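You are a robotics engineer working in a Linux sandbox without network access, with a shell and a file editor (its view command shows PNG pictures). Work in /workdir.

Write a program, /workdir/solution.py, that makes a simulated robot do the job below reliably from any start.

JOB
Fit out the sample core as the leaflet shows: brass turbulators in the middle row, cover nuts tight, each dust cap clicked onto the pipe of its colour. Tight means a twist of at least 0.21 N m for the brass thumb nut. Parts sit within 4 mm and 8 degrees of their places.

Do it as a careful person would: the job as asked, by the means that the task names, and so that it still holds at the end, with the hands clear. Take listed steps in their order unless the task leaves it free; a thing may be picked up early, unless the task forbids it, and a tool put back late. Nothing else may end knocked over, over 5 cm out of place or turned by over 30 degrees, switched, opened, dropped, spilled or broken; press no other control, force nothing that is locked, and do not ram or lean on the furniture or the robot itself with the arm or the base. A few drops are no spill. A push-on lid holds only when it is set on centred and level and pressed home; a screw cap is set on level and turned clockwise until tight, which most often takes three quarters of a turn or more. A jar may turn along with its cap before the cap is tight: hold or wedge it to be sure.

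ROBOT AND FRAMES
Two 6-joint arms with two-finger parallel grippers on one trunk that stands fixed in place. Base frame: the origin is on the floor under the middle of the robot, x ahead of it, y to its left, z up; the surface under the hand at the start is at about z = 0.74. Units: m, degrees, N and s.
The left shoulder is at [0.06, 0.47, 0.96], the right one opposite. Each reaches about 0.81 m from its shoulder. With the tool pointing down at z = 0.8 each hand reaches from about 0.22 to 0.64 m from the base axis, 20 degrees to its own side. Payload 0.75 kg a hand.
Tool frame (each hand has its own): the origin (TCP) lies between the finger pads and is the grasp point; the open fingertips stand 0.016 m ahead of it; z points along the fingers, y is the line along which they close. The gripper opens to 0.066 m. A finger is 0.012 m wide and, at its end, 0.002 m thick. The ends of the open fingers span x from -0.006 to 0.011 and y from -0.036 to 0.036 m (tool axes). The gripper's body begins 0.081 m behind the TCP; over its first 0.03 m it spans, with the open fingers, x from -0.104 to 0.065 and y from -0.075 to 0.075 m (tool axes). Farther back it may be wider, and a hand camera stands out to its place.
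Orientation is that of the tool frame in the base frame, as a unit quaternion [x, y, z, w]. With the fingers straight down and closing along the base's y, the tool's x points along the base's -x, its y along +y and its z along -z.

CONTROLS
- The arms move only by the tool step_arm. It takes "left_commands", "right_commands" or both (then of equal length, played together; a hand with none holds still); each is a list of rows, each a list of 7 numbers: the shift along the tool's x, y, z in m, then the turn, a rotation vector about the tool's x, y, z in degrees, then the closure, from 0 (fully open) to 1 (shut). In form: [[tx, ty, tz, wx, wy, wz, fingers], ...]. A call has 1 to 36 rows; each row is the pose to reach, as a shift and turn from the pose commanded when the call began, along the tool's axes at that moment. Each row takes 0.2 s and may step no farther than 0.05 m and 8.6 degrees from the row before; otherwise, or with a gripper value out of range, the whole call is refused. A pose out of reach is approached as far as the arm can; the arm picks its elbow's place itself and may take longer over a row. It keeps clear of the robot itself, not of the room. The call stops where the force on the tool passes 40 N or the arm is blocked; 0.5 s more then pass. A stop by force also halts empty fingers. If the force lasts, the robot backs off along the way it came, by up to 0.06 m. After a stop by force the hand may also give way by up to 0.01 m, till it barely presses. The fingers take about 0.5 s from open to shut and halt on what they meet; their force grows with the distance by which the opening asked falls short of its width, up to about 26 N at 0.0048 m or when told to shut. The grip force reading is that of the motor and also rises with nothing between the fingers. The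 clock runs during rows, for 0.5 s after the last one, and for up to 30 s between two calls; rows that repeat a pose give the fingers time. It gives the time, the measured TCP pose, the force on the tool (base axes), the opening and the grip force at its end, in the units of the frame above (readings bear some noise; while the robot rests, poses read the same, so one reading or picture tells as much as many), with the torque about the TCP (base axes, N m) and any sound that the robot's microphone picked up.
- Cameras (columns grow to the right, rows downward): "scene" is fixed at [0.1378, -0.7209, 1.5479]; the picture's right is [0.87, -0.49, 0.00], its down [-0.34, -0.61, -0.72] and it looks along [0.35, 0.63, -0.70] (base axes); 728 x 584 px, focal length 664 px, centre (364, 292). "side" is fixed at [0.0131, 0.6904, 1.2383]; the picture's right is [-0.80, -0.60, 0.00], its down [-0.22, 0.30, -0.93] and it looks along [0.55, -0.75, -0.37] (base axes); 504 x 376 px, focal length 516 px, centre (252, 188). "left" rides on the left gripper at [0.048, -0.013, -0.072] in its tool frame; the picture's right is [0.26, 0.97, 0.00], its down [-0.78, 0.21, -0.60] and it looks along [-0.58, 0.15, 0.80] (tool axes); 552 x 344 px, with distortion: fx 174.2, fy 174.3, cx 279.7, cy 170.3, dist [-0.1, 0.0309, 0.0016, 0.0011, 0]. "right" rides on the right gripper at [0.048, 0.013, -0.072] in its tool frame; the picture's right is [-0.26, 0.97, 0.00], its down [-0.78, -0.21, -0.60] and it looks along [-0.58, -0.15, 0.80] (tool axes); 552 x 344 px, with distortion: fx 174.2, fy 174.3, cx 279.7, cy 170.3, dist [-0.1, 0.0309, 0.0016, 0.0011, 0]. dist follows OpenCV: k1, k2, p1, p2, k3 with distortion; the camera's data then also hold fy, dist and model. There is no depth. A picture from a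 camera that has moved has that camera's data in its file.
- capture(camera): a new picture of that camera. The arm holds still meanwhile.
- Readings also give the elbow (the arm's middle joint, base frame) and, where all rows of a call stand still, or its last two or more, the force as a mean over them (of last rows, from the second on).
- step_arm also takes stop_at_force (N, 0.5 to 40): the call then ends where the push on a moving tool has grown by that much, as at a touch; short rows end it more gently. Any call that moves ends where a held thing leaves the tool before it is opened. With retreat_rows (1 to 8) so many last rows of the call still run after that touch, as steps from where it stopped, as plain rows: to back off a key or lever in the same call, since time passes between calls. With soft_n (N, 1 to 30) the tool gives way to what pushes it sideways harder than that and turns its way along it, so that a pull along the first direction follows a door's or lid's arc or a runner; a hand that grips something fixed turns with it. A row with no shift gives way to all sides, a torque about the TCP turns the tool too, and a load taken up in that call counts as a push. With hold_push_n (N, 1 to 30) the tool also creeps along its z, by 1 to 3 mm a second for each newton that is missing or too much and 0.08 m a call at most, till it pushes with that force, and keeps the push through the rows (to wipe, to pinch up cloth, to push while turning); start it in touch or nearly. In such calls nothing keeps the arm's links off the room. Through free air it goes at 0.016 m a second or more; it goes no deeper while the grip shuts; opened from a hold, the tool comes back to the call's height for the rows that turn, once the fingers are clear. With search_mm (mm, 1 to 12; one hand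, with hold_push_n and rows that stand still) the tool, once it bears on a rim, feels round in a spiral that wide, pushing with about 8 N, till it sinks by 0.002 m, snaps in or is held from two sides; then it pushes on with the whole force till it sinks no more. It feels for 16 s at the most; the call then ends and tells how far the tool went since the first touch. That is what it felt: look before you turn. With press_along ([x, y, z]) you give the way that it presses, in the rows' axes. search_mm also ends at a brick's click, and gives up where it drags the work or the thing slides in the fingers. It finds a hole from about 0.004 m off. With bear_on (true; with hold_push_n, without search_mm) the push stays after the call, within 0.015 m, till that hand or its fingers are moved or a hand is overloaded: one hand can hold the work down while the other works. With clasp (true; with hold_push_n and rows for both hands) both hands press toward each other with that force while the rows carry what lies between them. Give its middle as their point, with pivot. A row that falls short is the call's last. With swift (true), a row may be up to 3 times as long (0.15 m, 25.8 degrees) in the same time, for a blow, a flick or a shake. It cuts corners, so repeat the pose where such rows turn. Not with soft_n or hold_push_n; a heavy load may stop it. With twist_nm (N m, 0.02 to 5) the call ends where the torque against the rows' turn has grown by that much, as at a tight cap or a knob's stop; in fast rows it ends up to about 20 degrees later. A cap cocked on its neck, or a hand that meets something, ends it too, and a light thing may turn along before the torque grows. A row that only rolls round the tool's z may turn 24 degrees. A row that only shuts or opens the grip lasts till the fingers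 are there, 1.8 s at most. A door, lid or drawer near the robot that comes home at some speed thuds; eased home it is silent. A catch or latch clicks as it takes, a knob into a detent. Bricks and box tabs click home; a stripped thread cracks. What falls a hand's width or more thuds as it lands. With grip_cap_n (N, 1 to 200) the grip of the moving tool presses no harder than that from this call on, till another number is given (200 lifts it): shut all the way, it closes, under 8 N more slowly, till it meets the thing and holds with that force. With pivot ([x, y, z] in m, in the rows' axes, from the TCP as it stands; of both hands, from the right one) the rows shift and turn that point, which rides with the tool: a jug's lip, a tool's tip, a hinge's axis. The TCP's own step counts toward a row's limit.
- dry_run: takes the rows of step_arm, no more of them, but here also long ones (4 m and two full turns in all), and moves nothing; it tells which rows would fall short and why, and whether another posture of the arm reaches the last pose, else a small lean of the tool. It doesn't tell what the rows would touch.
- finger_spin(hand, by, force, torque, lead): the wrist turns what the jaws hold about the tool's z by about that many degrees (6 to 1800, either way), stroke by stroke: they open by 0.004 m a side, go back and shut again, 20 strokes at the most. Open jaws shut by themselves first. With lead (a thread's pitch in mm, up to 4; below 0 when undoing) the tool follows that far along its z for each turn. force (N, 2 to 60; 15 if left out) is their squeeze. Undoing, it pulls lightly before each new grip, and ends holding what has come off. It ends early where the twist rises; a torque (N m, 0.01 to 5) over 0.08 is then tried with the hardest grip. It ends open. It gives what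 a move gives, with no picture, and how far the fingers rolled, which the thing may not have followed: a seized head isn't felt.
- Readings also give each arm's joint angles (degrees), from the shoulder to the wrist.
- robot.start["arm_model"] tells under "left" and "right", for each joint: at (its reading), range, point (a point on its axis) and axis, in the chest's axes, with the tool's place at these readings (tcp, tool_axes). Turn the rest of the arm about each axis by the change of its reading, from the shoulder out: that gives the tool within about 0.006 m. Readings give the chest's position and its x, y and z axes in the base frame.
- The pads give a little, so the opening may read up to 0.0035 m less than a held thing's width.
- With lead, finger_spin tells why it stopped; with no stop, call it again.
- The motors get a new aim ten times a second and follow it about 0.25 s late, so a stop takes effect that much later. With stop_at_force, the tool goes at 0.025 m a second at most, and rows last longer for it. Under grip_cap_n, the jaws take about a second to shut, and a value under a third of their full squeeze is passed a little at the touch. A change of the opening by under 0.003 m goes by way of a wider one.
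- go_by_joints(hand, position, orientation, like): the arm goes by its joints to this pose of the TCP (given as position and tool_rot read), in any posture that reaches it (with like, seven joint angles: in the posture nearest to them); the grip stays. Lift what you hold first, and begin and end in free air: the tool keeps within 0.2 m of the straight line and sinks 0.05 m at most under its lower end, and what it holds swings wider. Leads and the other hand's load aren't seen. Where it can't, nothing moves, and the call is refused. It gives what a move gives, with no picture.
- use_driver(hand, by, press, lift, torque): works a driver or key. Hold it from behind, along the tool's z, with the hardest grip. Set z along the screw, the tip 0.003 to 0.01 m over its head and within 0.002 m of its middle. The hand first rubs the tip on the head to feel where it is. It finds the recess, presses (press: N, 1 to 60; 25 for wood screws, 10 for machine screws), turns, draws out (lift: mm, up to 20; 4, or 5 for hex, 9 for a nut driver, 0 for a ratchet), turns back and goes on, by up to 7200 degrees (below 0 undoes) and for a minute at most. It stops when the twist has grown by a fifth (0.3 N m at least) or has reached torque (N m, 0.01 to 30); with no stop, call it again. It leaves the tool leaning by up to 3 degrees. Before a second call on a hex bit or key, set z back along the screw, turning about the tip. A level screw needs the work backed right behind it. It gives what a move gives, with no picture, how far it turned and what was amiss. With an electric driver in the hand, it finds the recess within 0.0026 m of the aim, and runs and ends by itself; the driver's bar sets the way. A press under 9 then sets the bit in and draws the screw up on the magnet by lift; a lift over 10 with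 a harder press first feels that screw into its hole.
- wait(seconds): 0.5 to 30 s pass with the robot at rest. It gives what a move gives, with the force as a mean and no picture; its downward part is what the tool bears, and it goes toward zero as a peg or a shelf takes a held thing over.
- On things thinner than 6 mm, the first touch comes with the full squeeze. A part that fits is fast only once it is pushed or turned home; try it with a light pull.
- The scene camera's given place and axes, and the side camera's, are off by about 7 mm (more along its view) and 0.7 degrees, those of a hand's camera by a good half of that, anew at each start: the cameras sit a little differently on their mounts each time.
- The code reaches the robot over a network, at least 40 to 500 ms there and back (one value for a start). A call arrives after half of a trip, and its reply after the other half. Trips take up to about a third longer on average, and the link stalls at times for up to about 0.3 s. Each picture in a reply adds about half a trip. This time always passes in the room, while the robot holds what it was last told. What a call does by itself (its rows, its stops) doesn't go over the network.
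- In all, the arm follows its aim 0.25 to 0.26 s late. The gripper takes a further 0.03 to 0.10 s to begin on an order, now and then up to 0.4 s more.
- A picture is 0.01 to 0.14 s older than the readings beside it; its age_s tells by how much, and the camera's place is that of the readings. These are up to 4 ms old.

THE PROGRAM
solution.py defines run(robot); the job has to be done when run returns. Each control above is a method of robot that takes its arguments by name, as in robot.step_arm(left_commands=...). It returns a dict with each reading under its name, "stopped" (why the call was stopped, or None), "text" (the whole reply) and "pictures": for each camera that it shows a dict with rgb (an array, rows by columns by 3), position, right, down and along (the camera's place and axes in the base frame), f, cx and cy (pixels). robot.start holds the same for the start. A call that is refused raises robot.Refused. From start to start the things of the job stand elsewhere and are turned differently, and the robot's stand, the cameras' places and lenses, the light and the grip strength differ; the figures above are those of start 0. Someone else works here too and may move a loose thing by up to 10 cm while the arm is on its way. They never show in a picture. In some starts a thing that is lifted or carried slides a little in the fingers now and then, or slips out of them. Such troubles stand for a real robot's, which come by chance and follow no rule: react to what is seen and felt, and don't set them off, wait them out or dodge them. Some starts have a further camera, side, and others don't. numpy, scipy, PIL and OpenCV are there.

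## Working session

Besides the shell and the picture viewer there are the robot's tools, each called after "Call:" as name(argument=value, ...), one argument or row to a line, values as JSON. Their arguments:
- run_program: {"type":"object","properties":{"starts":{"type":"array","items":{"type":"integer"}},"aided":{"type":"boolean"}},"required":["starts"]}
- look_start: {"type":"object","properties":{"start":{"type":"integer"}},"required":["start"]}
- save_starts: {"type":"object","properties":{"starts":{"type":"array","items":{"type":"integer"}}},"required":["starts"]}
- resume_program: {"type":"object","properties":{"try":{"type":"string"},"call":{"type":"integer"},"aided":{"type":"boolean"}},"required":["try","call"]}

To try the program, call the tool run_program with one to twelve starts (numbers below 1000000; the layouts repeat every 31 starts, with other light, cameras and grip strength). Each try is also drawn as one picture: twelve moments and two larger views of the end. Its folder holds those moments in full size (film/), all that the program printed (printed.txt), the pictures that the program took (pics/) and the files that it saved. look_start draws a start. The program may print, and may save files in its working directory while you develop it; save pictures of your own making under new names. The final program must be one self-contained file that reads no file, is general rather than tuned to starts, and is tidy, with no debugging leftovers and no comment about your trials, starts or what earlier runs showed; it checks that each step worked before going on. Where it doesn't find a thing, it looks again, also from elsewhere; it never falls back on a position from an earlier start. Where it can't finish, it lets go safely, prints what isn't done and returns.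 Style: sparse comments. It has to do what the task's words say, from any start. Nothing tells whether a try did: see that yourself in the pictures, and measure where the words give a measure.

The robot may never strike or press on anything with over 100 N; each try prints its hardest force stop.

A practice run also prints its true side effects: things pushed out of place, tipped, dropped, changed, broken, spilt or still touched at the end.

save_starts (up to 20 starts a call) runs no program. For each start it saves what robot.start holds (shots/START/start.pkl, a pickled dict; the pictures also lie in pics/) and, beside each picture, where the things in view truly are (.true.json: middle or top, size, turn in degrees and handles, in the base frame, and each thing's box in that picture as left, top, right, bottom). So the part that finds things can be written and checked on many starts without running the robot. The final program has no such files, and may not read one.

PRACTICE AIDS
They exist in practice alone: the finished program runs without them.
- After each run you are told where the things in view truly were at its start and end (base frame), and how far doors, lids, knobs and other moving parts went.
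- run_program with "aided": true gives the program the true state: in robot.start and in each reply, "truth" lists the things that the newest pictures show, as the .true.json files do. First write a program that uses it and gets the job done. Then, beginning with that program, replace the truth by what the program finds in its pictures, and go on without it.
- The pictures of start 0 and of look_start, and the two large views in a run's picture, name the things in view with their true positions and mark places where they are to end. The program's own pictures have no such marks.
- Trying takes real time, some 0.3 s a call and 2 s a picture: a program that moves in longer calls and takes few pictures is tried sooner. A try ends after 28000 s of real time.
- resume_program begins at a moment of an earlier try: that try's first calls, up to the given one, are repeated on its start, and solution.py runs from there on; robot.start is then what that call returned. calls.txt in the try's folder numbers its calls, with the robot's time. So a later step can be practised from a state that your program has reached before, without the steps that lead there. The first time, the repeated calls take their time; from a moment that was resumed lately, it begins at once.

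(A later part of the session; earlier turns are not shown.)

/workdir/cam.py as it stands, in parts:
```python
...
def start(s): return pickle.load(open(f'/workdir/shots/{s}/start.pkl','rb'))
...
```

View /workdir/v/a.png

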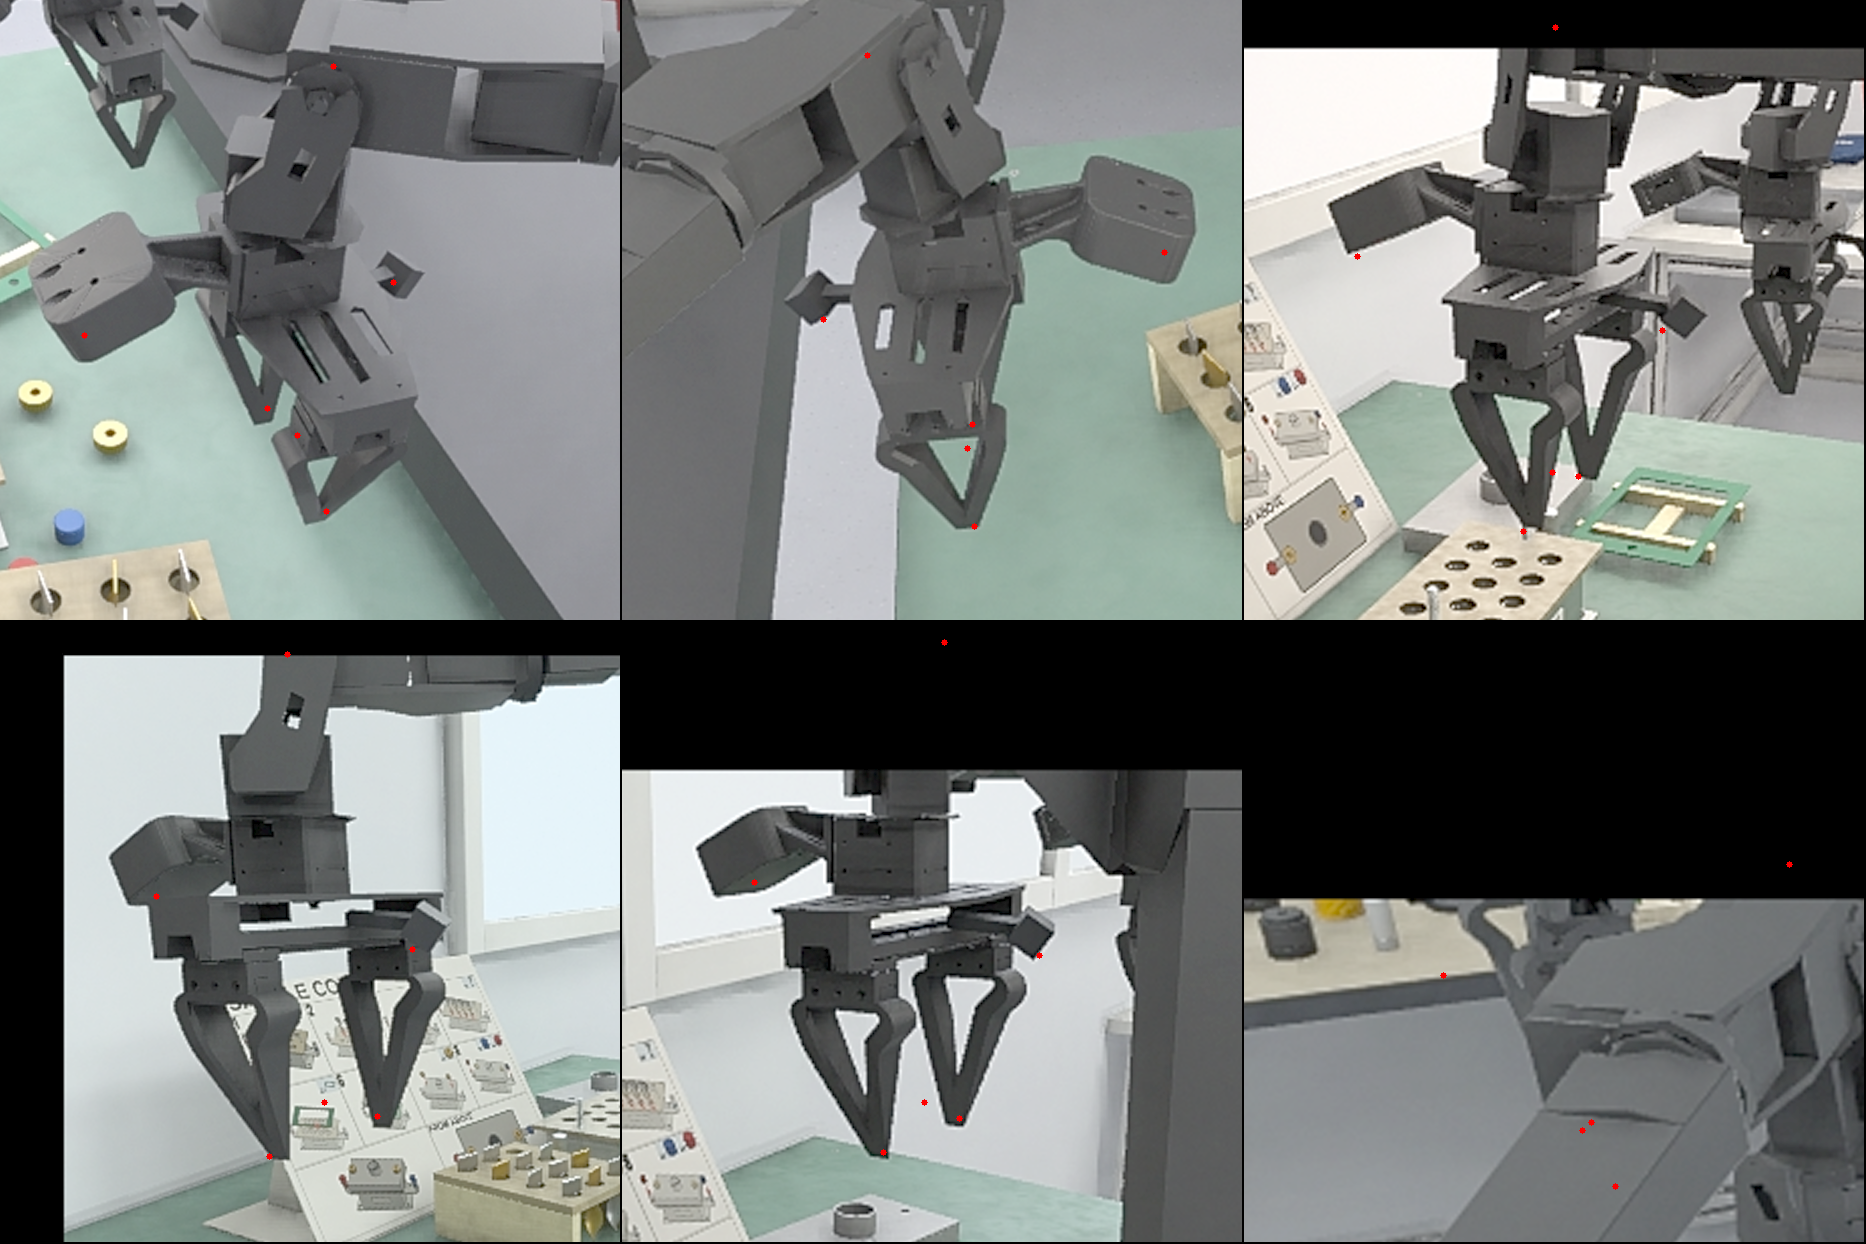

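View /workdir/v/b.png

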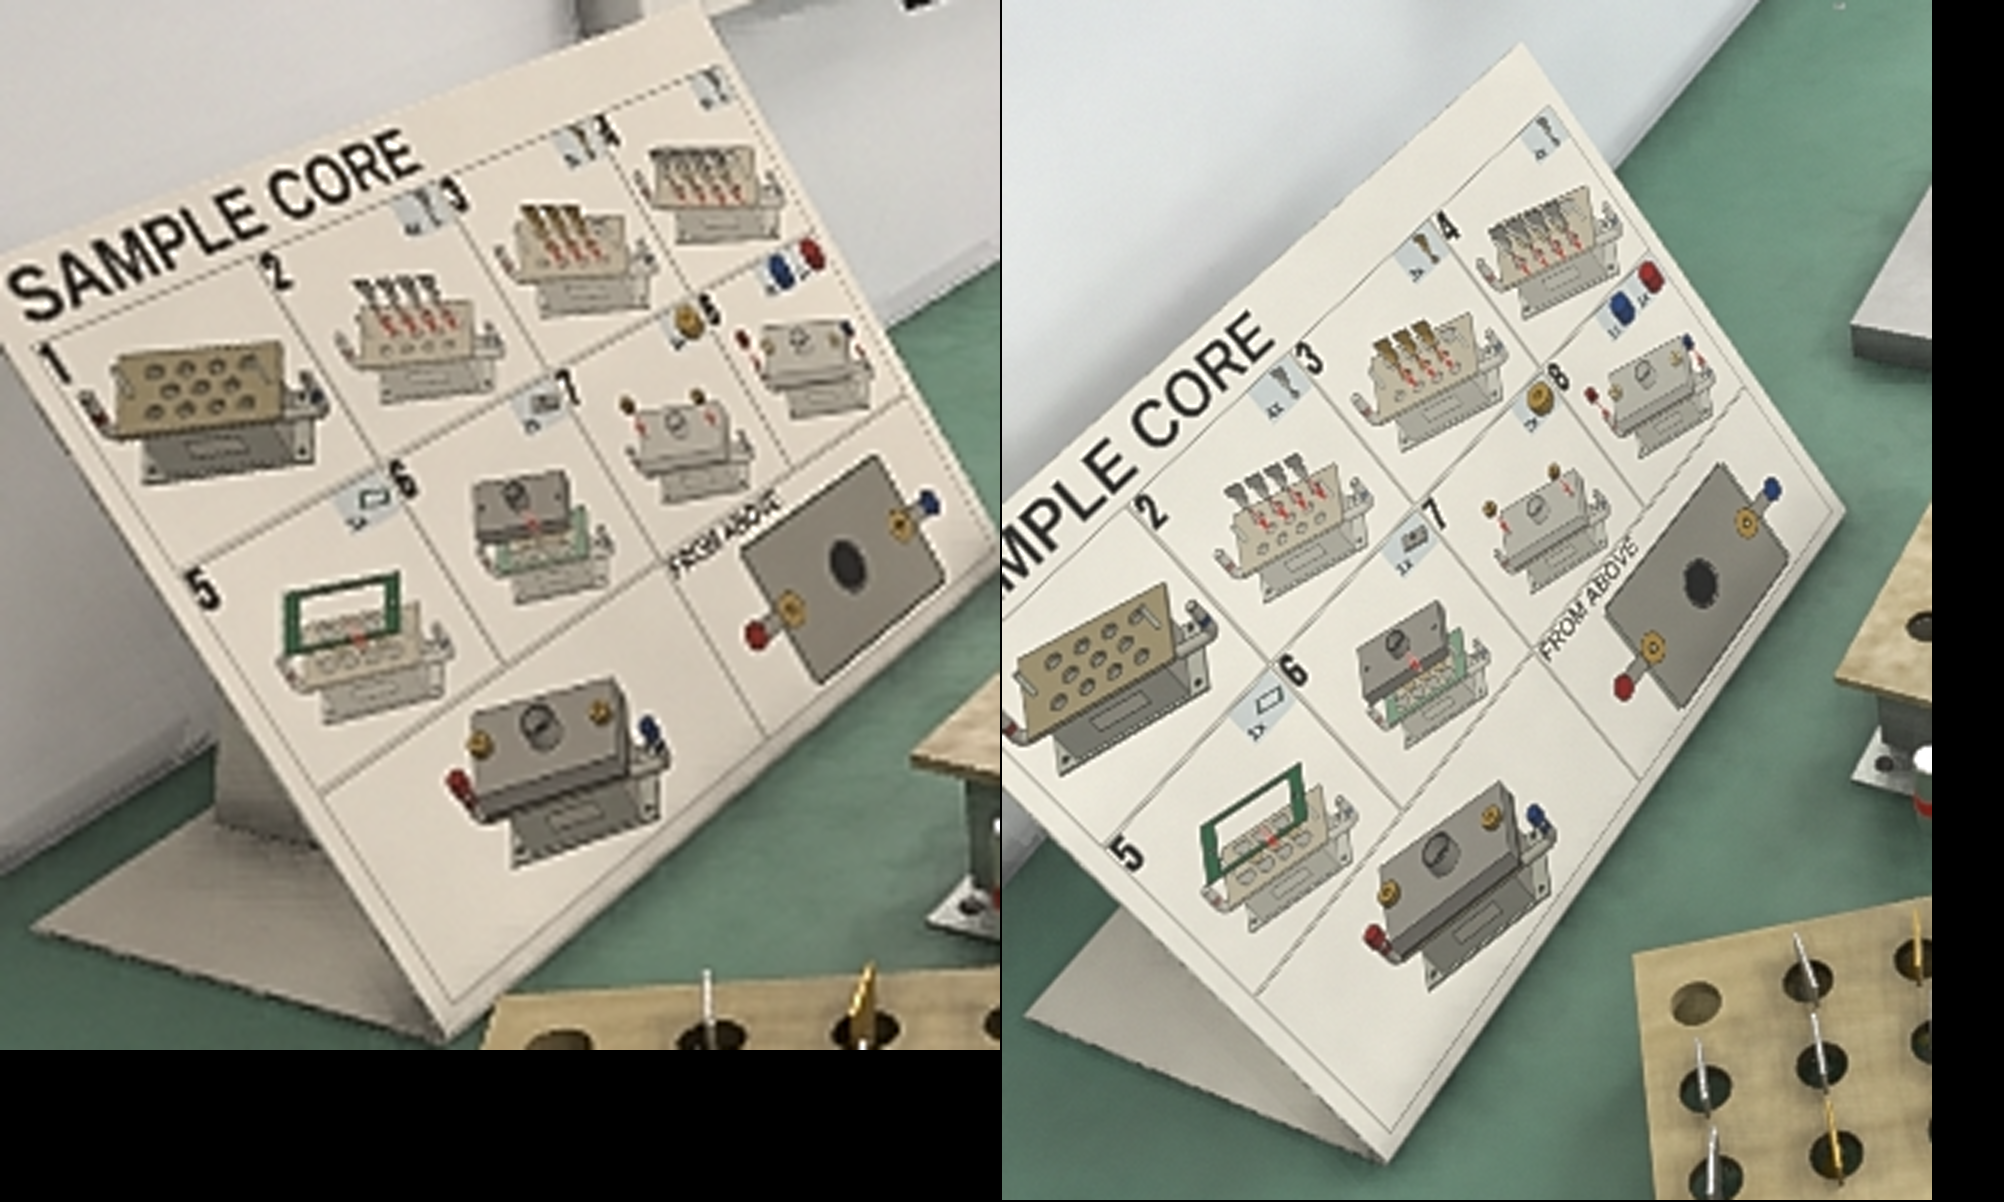

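```bash
cd /workdir; cat > kin.py <<'EOF'
import numpy as np
from scipy.spatial.transform import Rotation as Ro
def rv(w): return Ro.from_rotvec(w).as_matrix()
def lg(R): return Ro.from_matrix(R).as_rotvec()
def tool(az,tilt,flip=False,roll=0):
    R=Ro.from_euler('ZY',[az,-tilt],degrees=True).as_matrix()@np.diag([-1.,1,-1])
    return R@rv([0,0,np.radians(roll+180*flip)])
class Kin:
    J=[0,1,3,4,5,6]
    def __init__(s,m,chest):
        s.at=np.radians(m['at'])[s.J];s.ax=np.array(m['axis'])[s.J];s.ax/=np.linalg.norm(s.ax,axis=1)[:,None]
        s.pt=np.array(m['point'])[s.J]+chest;s.p=np.array(m['tcp'])+chest
        u,_,v=np.linalg.svd(np.array(m['tool_axes']).T);s.R=u@v
    def fk(s,q):
        R=np.eye(3);t=np.zeros(3);A=[];P=[]
        for a,p,d in zip(s.ax,s.pt,q-s.at):
            A.append(R@a);P.append(R@p+t);r=rv(a*d);t=t+R@(p-r@p);R=R@r
        p=R@s.p+t;A=np.array(A)
        return p,R@s.R,np.vstack([np.cross(A,p-np.array(P)).T,A.T])
    def ik(s,p,R,q):
        q=q.copy()
        for i in range(60):
            a,B,J=s.fk(q);e=np.r_[p-a,lg(R@B.T)]
            if np.abs(e).max()<1e-7:break
            d=np.linalg.solve(J.T@J+1e-6*np.eye(6),J.T@e);q+=d*min(1,.3/np.abs(d).max())
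        return q
EOF
cat > head.py <<'EOF'
import numpy as np, pickle, time
from scipy.spatial.transform import Rotation as Ro
np.set_printoptions(suppress=True,linewidth=200)
LOG=[]
EOF
cat > arm0.py <<'EOF'
class Arm:
    def __init__(s,robot,h):
        s.r=robot;s.h=h;s.k=Kin(robot.start['arm_model'][h],np.array([0,0,.96]));s.q=s.k.at.copy();s.upd(robot.start);s.cp=s.p.copy();s.cR=s.R.copy();s.g=0.
    def upd(s,r):
        s.last=r;s.p=np.array(r[s.h+'_position']);s.R=Ro.from_quat(r[s.h+'_tool_rot']).as_matrix();s.q=s.k.ik(s.p,s.R,np.radians(r[s.h+'_joint angles'])[s.k.J])
    def path(s,poses,g=None,tag='',**k):
        g=s.g if g is None else g
        rows=[[float(x) for x in list(s.cR.T@(p-s.cp))+list(np.degrees(lg(s.cR.T@R)))+[g]] for p,R in poses]
        t=time.time()
        r=s.r.step_arm(**{s.h+'_commands':rows},**k)
        s.cp,s.cR=np.array(poses[-1][0],float),poses[-1][1];s.g=g;s.upd(r)
        qc=s.k.ik(s.cp,s.cR,s.q)
        extra=[l for l in r['text'].split('\n') if not l.startswith(('time_s','left_','right_','chest','left joints','right joints'))]
        print(tag,s.h[0],s.cp.round(4),'e',((s.p-s.cp)*1e3).round(1),'dq',np.degrees(s.q-qc).round(2),'F',r[s.h+'_force'],r[s.h+'_moment'],r['stopped'] or '',np.degrees(s.q).round(0),'t',r['time_s'],'w%.1f'%(time.time()-t),extra or '')
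        LOG.append(('move',s.h,s.cp,s.cR,qc,s.q,{a:b for a,b in r.items() if a!='pictures'}))
        return r
    def go(s,p,R,g=None,v=0.04,hold=0,**k):
        d=np.array(p)-s.cp;w=lg(s.cR.T@R)
        n=int(max(1,np.ceil(np.linalg.norm(d)/v),np.ceil(np.degrees(np.linalg.norm(w))/8)))
        P=[(s.cp+d*i/n,s.cR@rv(w*i/n)) for i in range(1,n+1)]
        return s.path(P+[P[-1]]*hold,g,**k)
    def pic(s,c=None):
        r=s.r.capture(camera=c or s.h);LOG.append(('pic',c or s.h,r,s.last[s.h+'_opening'],s.q,s.p,s.R));return r
EOF
cat > body.py <<'EOF'
def run(robot):
    L=Arm(robot,'left');Rr=Arm(robot,'right')
    Rr.go([0.25,-0.40,1.0],tool(20,0))
    R=tool(-48,35);p=np.array([.50,-.02,.90])
    L.go(p+[0,0,.04],R);L.pic()
    L.go(p,R);L.pic()
    for i in range(3): L.go(p,R,hold=4,tag='hold')
    for ax in (2,0):
        for sg in (1,-1):
            for i in range(5):
                p[ax]+=sg*0.002;L.go(p.copy(),R,tag='step')
    L.pic()
    qc=L.k.ik(p,R,L.q)
    for amp,n in ((1.5,8),(1.5,16),(0.8,12)):
      for off in ([0,0,.03],[.02,.02,-.02]):
        L.go(p+off,R,tag='away')
        P=[L.k.fk(qc+np.radians(amp)*np.array([.5,.5,1,1,1,1])*(-1)**i*(1-i/n))[:2] for i in range(n+1)]
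        L.path([(p,R)]+P,tag=f'dither{amp},{n}')
    L.pic()
    for off in ([0,0,.03],[.02,.02,-.02]):
        L.go(p+off,R,tag='away');L.go(p,R);q=qc.copy()
        for i in range(4):
            q=q+(qc-L.q);L.go(*L.k.fk(q)[:2],tag='corr');print('    -> err',((L.p-p)*1e3).round(1),np.degrees(L.q-qc).round(2))
        L.pic()
    for az,t,fl,pp in ((-48,45,0,[.52,-.04,.88]),(-48,55,0,[.54,-.06,.90]),(-75,40,0,[.50,0,.89]),(-20,40,0,[.50,0,.89]),(-48,40,0,[.52,-.02,.93]),(-48,40,1,[.50,-.02,.93]),(-48,45,1,[.52,-.04,.88]),(-48,35,1,[.50,0,.88])):
        L.go(pp,tool(az,t,False,-179*fl));L.pic()
    L.pic('scene');L.pic('side')
    L.go([.48,.2,.93],tool(-48,35,False,-90))
    for az,t,pp in ((-77,35,[.48,.20,.88]),(-77,35,[.53,.17,.86]),(-77,0,[.50,.22,.9]),(13,20,[.50,.22,.9])):
        L.go(pp,tool(az,t));L.pic()
    L.go([.3,.4,1.0],tool(-20,0))
    for az,t,pp in ((40,30,[.52,-.1,.92]),(40,40,[.55,-.05,.89]),(70,30,[.53,-.08,.89]),(10,30,[.53,-.1,.89]),(40,10,[.50,-.12,.88]),(10,20,[.52,-.30,.86]),(60,20,[.52,-.30,.86]),(10,30,[.68,-.34,.86])):
        Rr.go(pp,tool(az,t));Rr.pic()
    pickle.dump(LOG,open('log.pkl','wb'))
EOF
cat head.py kin.py arm0.py body.py > solution.py
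```

```text
(no output)
```

Call:
run_program(
  starts=[0,2,9],
)

```text
start 0: the program crashed; ended at 30 s after 31 calls; force stops 0; side effects: none; picture: runs/004_start0/film.png
truly, at the start (base frame, m): steel turbulator middle [0.429, 0.25, 0.786], turned -86.0 degrees; steel turbulator middle [0.447, 0.172, 0.786], turned -77.0 degrees; steel turbulator middle [0.473, 0.261, 0.786], turned -68.0 degrees; steel turbulator middle [0.483, 0.222, 0.786], turned -86.0 degrees; steel turbulator middle [0.527, 0.232, 0.786], turned -77.0 degrees; steel turbulator middle [0.537, 0.194, 0.786], turned -68.0 degrees; steel turbulator middle [0.563, 0.282, 0.786], turned -86.0 degrees; steel turbulator middle [0.572, 0.243, 0.786], turned -77.0 degrees; brass turbulator middle [0.438, 0.211, 0.786], turned -68.0 degrees; brass turbulator middle [0.492, 0.183, 0.786], turned -86.0 degrees; brass turbulator middle [0.518, 0.271, 0.786], turned -77.0 degrees; header gasket middle [0.502, -0.328, 0.757], turned -75.0 degrees; header cover middle [0.675, -0.349, 0.765], turned -96.0 degrees; brass thumb nut middle [0.377, -0.04, 0.747], turned -120.0 degrees; brass thumb nut middle [0.282, -0.318, 0.747], turned -72.0 degrees; red dust cap middle [0.322, -0.043, 0.748], turned -20.0 degrees
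truly, at the end (base frame, m): steel turbulator middle [0.429, 0.25, 0.786], turned -86.0 degrees; steel turbulator middle [0.447, 0.172, 0.786], turned -77.0 degrees; steel turbulator middle [0.473, 0.261, 0.786], turned -68.0 degrees; steel turbulator middle [0.483, 0.222, 0.786], turned -86.0 degrees; steel turbulator middle [0.527, 0.232, 0.786], turned -77.0 degrees; steel turbulator middle [0.537, 0.194, 0.786], turned -68.0 degrees; steel turbulator middle [0.563, 0.282, 0.786], turned -86.0 degrees; steel turbulator middle [0.572, 0.243, 0.786], turned -77.0 degrees; brass turbulator middle [0.438, 0.211, 0.786], turned -68.0 degrees; brass turbulator middle [0.492, 0.183, 0.786], turned -86.0 degrees; brass turbulator middle [0.518, 0.271, 0.786], turned -77.0 degrees; header gasket middle [0.502, -0.328, 0.757], turned -75.0 degrees; header cover middle [0.675, -0.349, 0.765], turned -96.0 degrees; brass thumb nut middle [0.377, -0.04, 0.747], turned -120.0 degrees; brass thumb nut middle [0.282, -0.318, 0.747], turned -72.0 degrees; red dust cap middle [0.322, -0.043, 0.748], turned -20.0 degrees
22] F [-7.0, 6.8, 0.1] [-0.08, -0.15, -0.01]  [48. 45. 58. -0. 43.  0.] t 20.9 w0.8 
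step l [ 0.504 -0.02   0.9  ] e [-1.6 -1.2  2.2] dq [ 0.16 -0.07 -0.36  0.07  0.6   0.15] F [-7.1, 7.7, 0.0] [-0.09, -0.12, 0.0]  [48. 45. 57.  0. 43. -0.] t 21.8 w1.0 
step l [ 0.506 -0.02   0.9  ] e [-1.7 -1.5  2. ] dq [ 0.19 -0.02 -0.42  0.04  0.6   0.2 ] F [-8.6, 7.4, -0.6] [-0.09, -0.09, -0.01]  [48. 45. 57.  0. 43. -0.] t 22.8 w1.6 
step l [ 0.508 -0.02   0.9  ] e [-2.  -1.8  1.8] dq [ 0.23  0.   -0.42  0.    0.58  0.26] F [-7.6, 8.4, -0.6] [-0.09, -0.11, -0.01]  [48. 46. 56.  0. 43. -1.] t 23.6 w0.9 
step l [ 0.51 -0.02  0.9 ] e [-2.1 -1.7  1.5] dq [ 0.23 -0.02 -0.32  0.    0.5   0.26] F [-6.8, 7.1, -0.1] [-0.1, -0.12, 0.01]  [48. 46. 56.  1. 44. -1.] t 24.5 w0.8 
step l [ 0.508 -0.02   0.9  ] e [ 0.1 -1.6  1.6] dq [ 0.06  0.34 -1.02  0.14  0.84  0.01] F [1.8, -2.6, 1.4] [0.13, 0.08, -0.01]  [48. 46. 55.  1. 44. -1.] t 25.4 w0.7 
step l [ 0.506 -0.02   0.9  ] e [ 0.9  0.2 -3.3] dq [-0.12  0.73 -0.99  0.24  0.95 -0.16] F [3.0, -4.4, 1.1] [0.08, 0.13, 0.01]  [48. 46. 56.  1. 44. -1.] t 26.3 w0.7 
step l [ 0.504 -0.02   0.9  ] e [ 1.4  0.6 -6.6] dq [-0.18  1.1  -1.14  0.25  1.   -0.18] F [3.7, -3.7, 0.8] [0.1, 0.11, 0.02]  [48. 46. 57.  0. 43. -1.] t 27.1 w0.8 
step l [ 0.502 -0.02   0.9  ] e [  1.5   1.1 -10.7] dq [-0.23  1.49 -1.21  0.33  1.05 -0.23] F [5.4, -4.4, 0.4] [0.11, 0.14, -0.02]  [48. 46. 57.  0. 43. -0.] t 28.0 w1.4 
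step l [ 0.5  -0.02  0.9 ] e [  0.8   1.3 -14.5] dq [-0.21  1.8  -1.18  0.39  1.11 -0.31] F [6.9, -6.2, 0.1] [0.13, 0.13, 0.0]  [48. 46. 58.  0. 43. -0.] t 28.9 w0.8 
away l [ 0.5  -0.02  0.93] e [ -0.4   2.2 -26.5] dq [-0.19  2.47 -0.4   0.39  0.54 -0.32] F [0.8, -0.4, -3.7] [-0.08, -0.04, -0.01]  [48. 45. 56.  0. 47. -0.] t 30.0 w0.8 
Traceback (most recent call last):
  File "solution.py", line 71, in run
    L.path([(p,R)]+P,tag=f'dither{amp},{n}')
    ~~~~~~^^^^^^^^^^^^^^^^^^^^^^^^^^^^^^^^^^
  File "solution.py", line 40, in path
    r=s.r.step_arm(**{s.h+'_commands':rows},**k)
Refused: row 3 steps farther than a row can; nothing moved

start 2: the program crashed; ended at 35 s after 31 calls; force stops 0; side effects: none; picture: runs/004_start2/film.png
truly, at the start (base frame, m): steel turbulator middle [0.369, 0.243, 0.786], turned -122.0 degrees; steel turbulator middle [0.338, 0.169, 0.786], turned -113.0 degrees; steel turbulator middle [0.411, 0.226, 0.786], turned -104.0 degrees; steel turbulator middle [0.396, 0.189, 0.786], turned -122.0 degrees; steel turbulator middle [0.438, 0.171, 0.786], turned -113.0 degrees; steel turbulator middle [0.423, 0.134, 0.786], turned -104.0 degrees; steel turbulator middle [0.496, 0.19, 0.786], turned -122.0 degrees; steel turbulator middle [0.481, 0.153, 0.786], turned -113.0 degrees; brass turbulator middle [0.353, 0.206, 0.786], turned -104.0 degrees; brass turbulator middle [0.38, 0.152, 0.786], turned -122.0 degrees; brass turbulator middle [0.454, 0.208, 0.786], turned -113.0 degrees; header gasket middle [0.44, -0.384, 0.757], turned -103.0 degrees; header cover middle [0.645, -0.34, 0.765], turned -80.0 degrees; brass thumb nut middle [0.37, -0.039, 0.747], turned -110.0 degrees; brass thumb nut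 middle [0.407, -0.144, 0.747], turned -46.0 degrees; red dust cap middle [0.396, 0.021, 0.748], turned -54.0 degrees
truly, at the end (base frame, m): steel turbulator middle [0.369, 0.243, 0.786], turned -122.0 degrees; steel turbulator middle [0.338, 0.169, 0.786], turned -113.0 degrees; steel turbulator middle [0.411, 0.226, 0.786], turned -104.0 degrees; steel turbulator middle [0.396, 0.189, 0.786], turned -122.0 degrees; steel turbulator middle [0.438, 0.171, 0.786], turned -113.0 degrees; steel turbulator middle [0.423, 0.134, 0.786], turned -104.0 degrees; steel turbulator middle [0.496, 0.19, 0.786], turned -122.0 degrees; steel turbulator middle [0.481, 0.153, 0.786], turned -113.0 degrees; brass turbulator middle [0.353, 0.206, 0.786], turned -104.0 degrees; brass turbulator middle [0.38, 0.152, 0.786], turned -122.0 degrees; brass turbulator middle [0.454, 0.208, 0.786], turned -113.0 degrees; header gasket middle [0.44, -0.384, 0.757], turned -103.0 degrees; header cover middle [0.645, -0.34, 0.765], turned -80.0 degrees; brass thumb nut middle [0.37, -0.039, 0.747], turned -110.0 degrees; brass thumb nut middle [0.407, -0.144, 0.747], turned -46.0 degrees; red dust cap middle [0.396, 0.021, 0.748], turned -54.0 degrees
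 ] F [-8.4, 7.8, -0.5] [-0.07, -0.08, 0.04]  [48. 44. 58. -1. 42.  0.] t 24.0 w1.2 
step l [ 0.504 -0.02   0.9  ] e [-1.6 -0.5  2.1] dq [ 0.25 -0.38  0.35 -0.58 -0.11  0.27] F [-6.5, 7.6, -0.9] [-0.06, -0.14, -0.01]  [48. 45. 58. -0. 42. -0.] t 25.0 w1.0 
step l [ 0.506 -0.02   0.9  ] e [-0.7 -0.5  2.2] dq [ 0.18 -0.23  0.06 -0.52  0.03  0.16] F [-7.6, 6.9, -0.5] [-0.12, -0.15, 0.03]  [48. 45. 57. -0. 43. -0.] t 26.0 w0.9 
step l [ 0.508 -0.02   0.9  ] e [-1.3 -0.4  2.2] dq [ 0.22 -0.36  0.29 -0.55 -0.08  0.21] F [-7.5, 7.3, 0.8] [-0.09, -0.17, 0.02]  [48. 45. 57. -0. 43. -1.] t 27.0 w1.1 
step l [ 0.51 -0.02  0.9 ] e [-1.3 -0.7  2.1] dq [ 0.28 -0.27  0.14 -0.74  0.04  0.36] F [-7.3, 8.0, -0.4] [-0.11, -0.14, -0.01]  [48. 46. 56. -0. 43. -1.] t 28.0 w2.3 
step l [ 0.508 -0.02   0.9  ] e [ 1.  -0.7  2. ] dq [ 0.06  0.11 -0.54 -0.42  0.29 -0.01] F [1.1, -0.9, 2.4] [0.06, 0.05, 0.0]  [48. 46. 56.  0. 43. -1.] t 29.1 w1.0 
step l [ 0.506 -0.02   0.9  ] e [ 1.5  1.  -2.5] dq [-0.09  0.46 -0.52 -0.3   0.46 -0.29] F [2.9, -3.8, 2.4] [0.1, 0.18, 0.02]  [48. 46. 57.  0. 43. -1.] t 30.1 w1.1 
step l [ 0.504 -0.02   0.9  ] e [ 2.1  1.3 -5.1] dq [-0.14  0.81 -0.77 -0.35  0.62 -0.15] F [4.1, -4.1, 0.7] [0.12, 0.15, 0.03]  [48. 46. 57. -0. 43. -1.] t 31.1 w1.0 
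step l [ 0.502 -0.02   0.9  ] e [  1.    1.8 -10.6] dq [-0.12  1.15 -0.52 -0.22  0.52 -0.26] F [5.3, -4.4, 1.0] [0.11, 0.15, 0.02]  [48. 46. 58. -0. 42. -0.] t 32.1 w0.8 
step l [ 0.5  -0.02  0.9 ] e [  1.9   2.3 -13.1] dq [-0.24  1.44 -0.62 -0.08  0.45 -0.4 ] F [5.7, -5.6, 0.0] [0.12, 0.16, 0.04]  [48. 46. 58. -0. 42. -0.] t 33.1 w1.6 
away l [ 0.5  -0.02  0.93] e [ -0.8   4.  -27.9] dq [-0.15  2.01  0.79 -0.14 -0.36 -0.3 ] F [-0.3, -0.1, -3.8] [-0.08, -0.07, -0.01]  [48. 45. 57. -0. 46. -0.] t 34.6 w0.9 
Traceback (most recent call last):
  File "solution.py", line 71, in run
    L.path([(p,R)]+P,tag=f'dither{amp},{n}')
    ~~~~~~^^^^^^^^^^^^^^^^^^^^^^^^^^^^^^^^^^
  File "solution.py", line 40, in path
    r=s.r.step_arm(**{s.h+'_commands':rows},**k)
Refused: row 3 steps farther than a row can; nothing moved

start 9: the program crashed; ended at 27 s after 31 calls; force stops 0; side effects: none; picture: runs/004_start9/film.png
truly, at the start (base frame, m): steel turbulator middle [0.394, 0.232, 0.786], turned -107.0 degrees; steel turbulator middle [0.383, 0.153, 0.786], turned -98.0 degrees; steel turbulator middle [0.44, 0.225, 0.786], turned -89.0 degrees; steel turbulator middle [0.434, 0.186, 0.786], turned -107.0 degrees; steel turbulator middle [0.48, 0.179, 0.786], turned -98.0 degrees; steel turbulator middle [0.474, 0.14, 0.786], turned -89.0 degrees; steel turbulator middle [0.531, 0.212, 0.786], turned -107.0 degrees; steel turbulator middle [0.525, 0.173, 0.786], turned -98.0 degrees; brass turbulator middle [0.388, 0.193, 0.786], turned -89.0 degrees; brass turbulator middle [0.428, 0.146, 0.786], turned -107.0 degrees; brass turbulator middle [0.485, 0.219, 0.786], turned -98.0 degrees; header gasket middle [0.429, -0.325, 0.757], turned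 -70.0 degrees; header cover middle [0.644, -0.363, 0.765], turned -79.0 degrees; brass thumb nut middle [0.373, -0.041, 0.747], turned -114.0 degrees; brass thumb nut middle [0.418, -0.105, 0.747], turned -69.0 degrees; red dust cap middle [0.474, 0.07, 0.748], turned -65.0 degrees
truly, at the end (base frame, m): steel turbulator middle [0.394, 0.232, 0.786], turned -107.0 degrees; steel turbulator middle [0.383, 0.153, 0.786], turned -98.0 degrees; steel turbulator middle [0.44, 0.225, 0.786], turned -89.0 degrees; steel turbulator middle [0.434, 0.186, 0.786], turned -107.0 degrees; steel turbulator middle [0.48, 0.179, 0.786], turned -98.0 degrees; steel turbulator middle [0.474, 0.14, 0.786], turned -89.0 degrees; steel turbulator middle [0.531, 0.212, 0.786], turned -107.0 degrees; steel turbulator middle [0.525, 0.173, 0.786], turned -98.0 degrees; brass turbulator middle [0.388, 0.193, 0.786], turned -89.0 degrees; brass turbulator middle [0.428, 0.146, 0.786], turned -107.0 degrees; brass turbulator middle [0.485, 0.219, 0.786], turned -98.0 degrees; header gasket middle [0.429, -0.325, 0.757], turned -70.0 degrees; header cover middle [0.644, -0.363, 0.765], turned -79.0 degrees; brass thumb nut middle [0.373, -0.041, 0.747], turned -114.0 degrees; brass thumb nut middle [0.418, -0.105, 0.747], turned -69.0 degrees; red dust cap middle [0.474, 0.07, 0.748], turned -65.0 degrees
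9  0.76  0.5 ] F [-3.7, 3.5, 1.5] [0.04, 0.01, -0.01]  [48. 44. 58. -1. 43.  0.] t 19.2 w0.7 
step l [ 0.504 -0.02   0.9  ] e [-1.3  1.3  0.2] dq [ 0.14 -0.24  0.26 -0.66  0.37  0.51] F [-8.1, 8.2, 0.4] [-0.1, -0.12, 0.02]  [48. 45. 58. -0. 43.  0.] t 19.9 w0.7 
step l [ 0.506 -0.02   0.9  ] e [-0.2  0.7  0.1] dq [ 0.12  0.08 -0.32 -0.7   0.65  0.66] F [-8.3, 8.6, 0.1] [-0.12, -0.17, 0.0]  [48. 45. 57. -0. 43.  0.] t 20.7 w0.7 
step l [ 0.508 -0.02   0.9  ] e [-0.6  0.6 -0.3] dq [ 0.15  0.05 -0.19 -0.73  0.54  0.71] F [-8.8, 8.8, -0.9] [-0.1, -0.13, -0.01]  [48. 46. 56. -0. 43. -0.] t 21.6 w0.8 
step l [ 0.51 -0.02  0.9 ] e [-1.   0.9  0. ] dq [ 0.16 -0.09  0.02 -0.73  0.47  0.72] F [-8.9, 9.4, -1.0] [-0.15, -0.11, 0.0]  [47. 46. 56. -0. 44. -0.] t 22.3 w1.5 
step l [ 0.508 -0.02   0.9  ] e [1.1 0.8 0.1] dq [ 0.01  0.29 -0.72 -0.61  0.83  0.51] F [-3.8, 3.5, -0.6] [-0.05, -0.04, 0.0]  [47. 46. 56. -0. 44. -0.] t 23.1 w0.8 
step l [ 0.506 -0.02   0.9  ] e [ 3.1  0.9 -0.1] dq [-0.15  0.63 -1.31 -0.47  1.08  0.28] F [2.2, -3.2, 2.6] [0.11, 0.13, -0.02]  [47. 46. 56. -0. 44. -0.] t 23.8 w0.8 
step l [ 0.504 -0.02   0.9  ] e [ 2.4  1.1 -4.3] dq [-0.13  0.94 -1.22 -0.42  1.08  0.21] F [3.7, -3.3, 1.6] [0.16, 0.12, -0.01]  [48. 46. 57. -0. 43. -0.] t 24.6 w0.8 
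step l [ 0.502 -0.02   0.9  ] e [ 1.3  1.5 -9.7] dq [-0.1   1.21 -0.8  -0.35  0.75  0.1 ] F [5.7, -6.1, 1.0] [0.13, 0.13, 0.01]  [48. 46. 58. -0. 43. -0.] t 25.4 w0.8 
step l [ 0.5  -0.02  0.9 ] e [  1.6   1.7 -12. ] dq [-0.13  1.52 -1.04 -0.36  0.95  0.12] F [6.9, -5.8, 0.6] [0.12, 0.15, 0.0]  [48. 46. 58. -0. 43.  0.] t 26.1 w0.8 
away l [ 0.5  -0.02  0.93] e [ -1.8   3.3 -30.3] dq [ 0.07  2.41  0.34 -0.65  0.16  0.48] F [-1.0, 0.3, -3.4] [-0.1, -0.08, 0.01]  [48. 45. 56. -1. 46.  1.] t 27.0 w0.8 
Traceback (most recent call last):
  File "solution.py", line 71, in run
    L.path([(p,R)]+P,tag=f'dither{amp},{n}')
    ~~~~~~^^^^^^^^^^^^^^^^^^^^^^^^^^^^^^^^^^
  File "solution.py", line 40, in path
    r=s.r.step_arm(**{s.h+'_commands':rows},**k)
Refused: row 3 steps farther than a row can; nothing moved
```

```bash
cd /workdir; ls -l --time-style=full-iso runs/*/printed.txt; cat runs/*4_start0/printed.txt
```

```text
-rw-r--r-- 1 agent agent 16262 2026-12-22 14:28:47.364273719 +0000 runs/003_start0/printed.txt
-rw-r--r-- 1 agent agent  5252 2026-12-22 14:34:20.604670683 +0000 runs/004_start0/printed.txt
-rw-r--r-- 1 agent agent  5231 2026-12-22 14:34:32.140286320 +0000 runs/004_start2/printed.txt
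-rw-r--r-- 1 agent agent  5210 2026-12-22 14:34:21.720285940 +0000 runs/004_start9/printed.txt
 r [ 0.25 -0.4   1.  ] e [0.4 0.8 1.4] dq [-0.51  0.08 -0.32  0.71  0.24 -0.67] F [4.5, 2.9, 1.6] [-0.06, 0.11, -0.03]  [ 20. -29. 129.   1.  80.  -0.] t 2.4 w2.2 
 l [ 0.5  -0.02  0.94] e [-3.4  2.2  1.3] dq [ 0.16 -0.62  0.62 -0.31  0.67  0.37] F [-5.7, 5.4, -0.2] [0.14, 0.06, 0.01]  [48. 42. 55. -0. 49.  0.] t 4.7 w1.7 
 l [ 0.5  -0.02  0.9 ] e [-0.5 -0.5  8.6] dq [ 0.06 -0.52 -0.68 -0.01  1.12  0.15] F [0.1, -1.2, 2.2] [0.1, 0.04, -0.01]  [48. 44. 58. -0. 43.  0.] t 6.0 w1.0 
hold l [ 0.5  -0.02  0.9 ] e [-0.6 -0.5  7.6] dq [ 0.02 -0.5  -0.51  0.22  0.9  -0.12] F [0.8, -1.2, 2.2] [0.08, 0.03, 0.02]  [48. 44. 59.  0. 43. -0.] t 8.0 w1.3 
hold l [ 0.5  -0.02  0.9 ] e [-0.4  0.   6.7] dq [-0.03 -0.51 -0.32  0.27  0.72 -0.19] F [-0.8, -0.1, 1.7] [0.09, 0.01, 0.02]  [48. 44. 59.  0. 42. -0.] t 9.6 w1.4 
hold l [ 0.5  -0.02  0.9 ] e [-0.4  0.   6.2] dq [-0.04 -0.43 -0.42  0.35  0.83 -0.25] F [-1.0, 0.3, 2.0] [0.1, 0.04, 0.01]  [48. 44. 59.  0. 43. -0.] t 11.3 w1.4 
step l [ 0.5   -0.02   0.902] e [-0.4  0.1  3.7] dq [-0.05 -0.3  -0.16  0.35  0.45 -0.26] F [-5.5, 5.9, -1.0] [-0.07, -0.11, 0.01]  [48. 44. 59.  0. 42. -0.] t 12.2 w1.6 
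step l [ 0.5   -0.02   0.904] e [-0.9  0.7  1.5] dq [-0.05 -0.2  -0.02  0.31  0.49 -0.18] F [-6.6, 7.3, -0.9] [-0.12, -0.11, 0.03]  [48. 44. 59.  0. 43. -0.] t 13.1 w1.0 
step l [ 0.5   -0.02   0.906] e [-0.9  0.7 -0.5] dq [-0.03 -0.01 -0.05  0.21  0.46 -0.11] F [-4.3, 5.1, -0.8] [-0.11, -0.15, 0.03]  [48. 44. 58.  0. 43. -0.] t 13.9 w0.8 
step l [ 0.5   -0.02   0.908] e [-0.5  0.5 -0.2] dq [-0.04  0.08 -0.27  0.22  0.6  -0.13] F [-6.4, 6.4, -1.2] [-0.09, -0.11, 0.04]  [48. 44. 58.  0. 43. -0.] t 14.8 w0.9 
step l [ 0.5  -0.02  0.91] e [-0.6  0.6 -2.2] dq [-0.05  0.24 -0.22  0.27  0.52 -0.12] F [-5.2, 5.7, -0.9] [-0.12, -0.11, 0.0]  [48. 44. 58.  0. 44. -0.] t 15.7 w0.9 
step l [ 0.5   -0.02   0.908] e [-0.5  0.5 -0.2] dq [-0.05  0.16 -0.47  0.27  0.85 -0.12] F [-3.9, 4.5, 0.0] [-0.03, -0.04, -0.02]  [48. 44. 58.  0. 44. -0.] t 16.6 w0.9 
step l [ 0.5   -0.02   0.906] e [-0.4  0.4  1.9] dq [-0.01  0.03 -0.61  0.05  1.03 -0.01] F [-2.2, 1.9, -0.1] [0.1, 0.13, 0.0]  [48. 44. 58. -0. 44.  0.] t 17.4 w1.5 
step l [ 0.5   -0.02   0.904] e [ 0.5 -0.7  4.6] dq [ 0.02  0.02 -0.97 -0.07  1.05  0.2 ] F [-0.6, 1.2, 1.5] [0.11, 0.12, 0.0]  [48. 44. 58. -0. 43.  0.] t 18.3 w0.8 
step l [ 0.5   -0.02   0.902] e [ 0.9 -1.2  6.8] dq [ 0.02 -0.11 -1.05 -0.03  0.98  0.12] F [0.3, -1.4, 2.8] [0.09, 0.12, 0.01]  [48. 44. 58. -0. 43.  0.] t 19.2 w0.8 
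step l [ 0.5  -0.02  0.9 ] e [ 0.4 -1.   6.8] dq [ 0.04 -0.24 -0.81 -0.06  0.87  0.16] F [1.3, -0.5, 2.7] [0.08, 0.13, 0.0]  [48. 44. 58. -0. 43.  0.] t 20.1 w0.8 
step l [ 0.502 -0.02   0.9  ] e [-1.2 -1.1  1.9] dq [ 0.16  0.02 -0.49 -0.08  0.68  0.22] F [-7.0, 6.8, 0.1] [-0.08, -0.15, -0.01]  [48. 45. 58. -0. 43.  0.] t 20.9 w0.8 
step l [ 0.504 -0.02   0.9  ] e [-1.6 -1.2  2.2] dq [ 0.16 -0.07 -0.36  0.07  0.6   0.15] F [-7.1, 7.7, 0.0] [-0.09, -0.12, 0.0]  [48. 45. 57.  0. 43. -0.] t 21.8 w1.0 
step l [ 0.506 -0.02   0.9  ] e [-1.7 -1.5  2. ] dq [ 0.19 -0.02 -0.42  0.04  0.6   0.2 ] F [-8.6, 7.4, -0.6] [-0.09, -0.09, -0.01]  [48. 45. 57.  0. 43. -0.] t 22.8 w1.6 
step l [ 0.508 -0.02   0.9  ] e [-2.  -1.8  1.8] dq [ 0.23  0.   -0.42  0.    0.58  0.26] F [-7.6, 8.4, -0.6] [-0.09, -0.11, -0.01]  [48. 46. 56.  0. 43. -1.] t 23.6 w0.9 
step l [ 0.51 -0.02  0.9 ] e [-2.1 -1.7  1.5] dq [ 0.23 -0.02 -0.32  0.    0.5   0.26] F [-6.8, 7.1, -0.1] [-0.1, -0.12, 0.01]  [48. 46. 56.  1. 44. -1.] t 24.5 w0.8 
step l [ 0.508 -0.02   0.9  ] e [ 0.1 -1.6  1.6] dq [ 0.06  0.34 -1.02  0.14  0.84  0.01] F [1.8, -2.6, 1.4] [0.13, 0.08, -0.01]  [48. 46. 55.  1. 44. -1.] t 25.4 w0.7 
step l [ 0.506 -0.02   0.9  ] e [ 0.9  0.2 -3.3] dq [-0.12  0.73 -0.99  0.24  0.95 -0.16] F [3.0, -4.4, 1.1] [0.08, 0.13, 0.01]  [48. 46. 56.  1. 44. -1.] t 26.3 w0.7 
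step l [ 0.504 -0.02   0.9  ] e [ 1.4  0.6 -6.6] dq [-0.18  1.1  -1.14  0.25  1.   -0.18] F [3.7, -3.7, 0.8] [0.1, 0.11, 0.02]  [48. 46. 57.  0. 43. -1.] t 27.1 w0.8 
step l [ 0.502 -0.02   0.9  ] e [  1.5   1.1 -10.7] dq [-0.23  1.49 -1.21  0.33  1.05 -0.23] F [5.4, -4.4, 0.4] [0.11, 0.14, -0.02]  [48. 46. 57.  0. 43. -0.] t 28.0 w1.4 
step l [ 0.5  -0.02  0.9 ] e [  0.8   1.3 -14.5] dq [-0.21  1.8  -1.18  0.39  1.11 -0.31] F [6.9, -6.2, 0.1] [0.13, 0.13, 0.0]  [48. 46. 58.  0. 43. -0.] t 28.9 w0.8 
away l [ 0.5  -0.02  0.93] e [ -0.4   2.2 -26.5] dq [-0.19  2.47 -0.4   0.39  0.54 -0.32] F [0.8, -0.4, -3.7] [-0.08, -0.04, -0.01]  [48. 45. 56.  0. 47. -0.] t 30.0 w0.8 
Traceback (most recent call last):
  File "solution.py", line 71, in run
    L.path([(p,R)]+P,tag=f'dither{amp},{n}')
    ~~~~~~^^^^^^^^^^^^^^^^^^^^^^^^^^^^^^^^^^
  File "solution.py", line 40, in path
    r=s.r.step_arm(**{s.h+'_commands':rows},**k)
Refused: row 3 steps farther than a row can; nothing moved
```

```bash
cd /workdir; sed -i 's/^        print(tag/        PR(tag/' arm0.py; cat >> head.py <<'EOF'
_F=open('log.txt','w')
def PR(*a): print(*a,file=_F,flush=True)
EOF
cat > body.py <<'EOF'
def wiggle(A,p,R,n,rng,pics):
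    A.go(p,R);q0=A.k.ik(np.array(p),R,A.q);d=np.zeros(6);sg=np.ones(6)
    amp=np.radians([.8,2.2,1.8,2,2,2])
    for i in range(n):
        st=amp*rng.choice([.08,.15,.3,.6],6)
        sg=np.where(np.abs(d+sg*st)>amp,-sg,sg);d=d+sg*st
        A.go(*A.k.fk(q0+d)[:2],tag='wig',v=.045)
        if pics and i%pics==0: A.pic()
def run(robot):
    rng=np.random.default_rng(0)
    L=Arm(robot,'left');Rr=Arm(robot,'right')
    Rr.go([0.25,-0.40,1.0],tool(20,0))
    R=tool(-48,35);p=np.array([.50,-.02,.91])
    L.go(p+[0,0,.04],R);L.pic()
    wiggle(L,p,R,40,rng,2)
    for az,t,fl,pp in ((-48,45,0,[.52,-.04,.90]),(-48,55,0,[.54,-.06,.92]),(-75,40,0,[.50,0,.90]),(-20,40,0,[.50,0,.91]),(-48,40,0,[.52,-.02,.94]),(-48,40,1,[.50,-.02,.94]),(-48,45,1,[.52,-.04,.90]),(-48,35,1,[.50,0,.90])):
        L.go(pp,tool(az,t,False,179*fl));L.pic()
    L.pic('scene');L.pic('side')
    L.go([.48,.2,.94],tool(-48,35,False,90))
    for az,t,pp in ((-77,35,[.48,.20,.89]),(-77,35,[.50,.17,.88]),(-77,0,[.46,.22,.9]),(13,20,[.46,.22,.9]),(-110,30,[.44,.2,.9])):
        L.go(pp,tool(az,t));L.pic()
    wiggle(L,[.45,.2,.91],tool(-90,30),30,rng,3)
    L.go([.3,.4,1.0],tool(-20,0))
    for az,t,pp in ((40,30,[.52,-.1,.94]),(40,40,[.55,-.05,.90]),(70,30,[.53,-.08,.90]),(10,30,[.53,-.1,.90]),(40,10,[.50,-.12,.90])):
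        Rr.go(pp,tool(az,t));Rr.pic()
    wiggle(Rr,[.52,-.10,.91],tool(40,25),30,rng,2)
    for az,t,pp in ((10,20,[.48,-.30,.88]),(60,20,[.48,-.33,.87]),(10,0,[.44,-.33,.90]),(10,30,[.66,-.34,.88]),(50,30,[.66,-.34,.88]),(-20,30,[.64,-.34,.90])):
        Rr.go(pp,tool(az,t));Rr.pic()
    Rr.go([.4,-.3,.95],tool(0,0))
    for g in (0,.25,.5,.75,.9,1):
        Rr.go(Rr.cp,Rr.cR,g=g,hold=2);Rr.pic()
        L.go(L.cp,L.cR,g=g,hold=2);L.pic()
    pickle.dump(LOG,open('log.pkl','wb'))
EOF
cat head.py kin.py arm0.py body.py > solution.py
```

```text
(no output)
```

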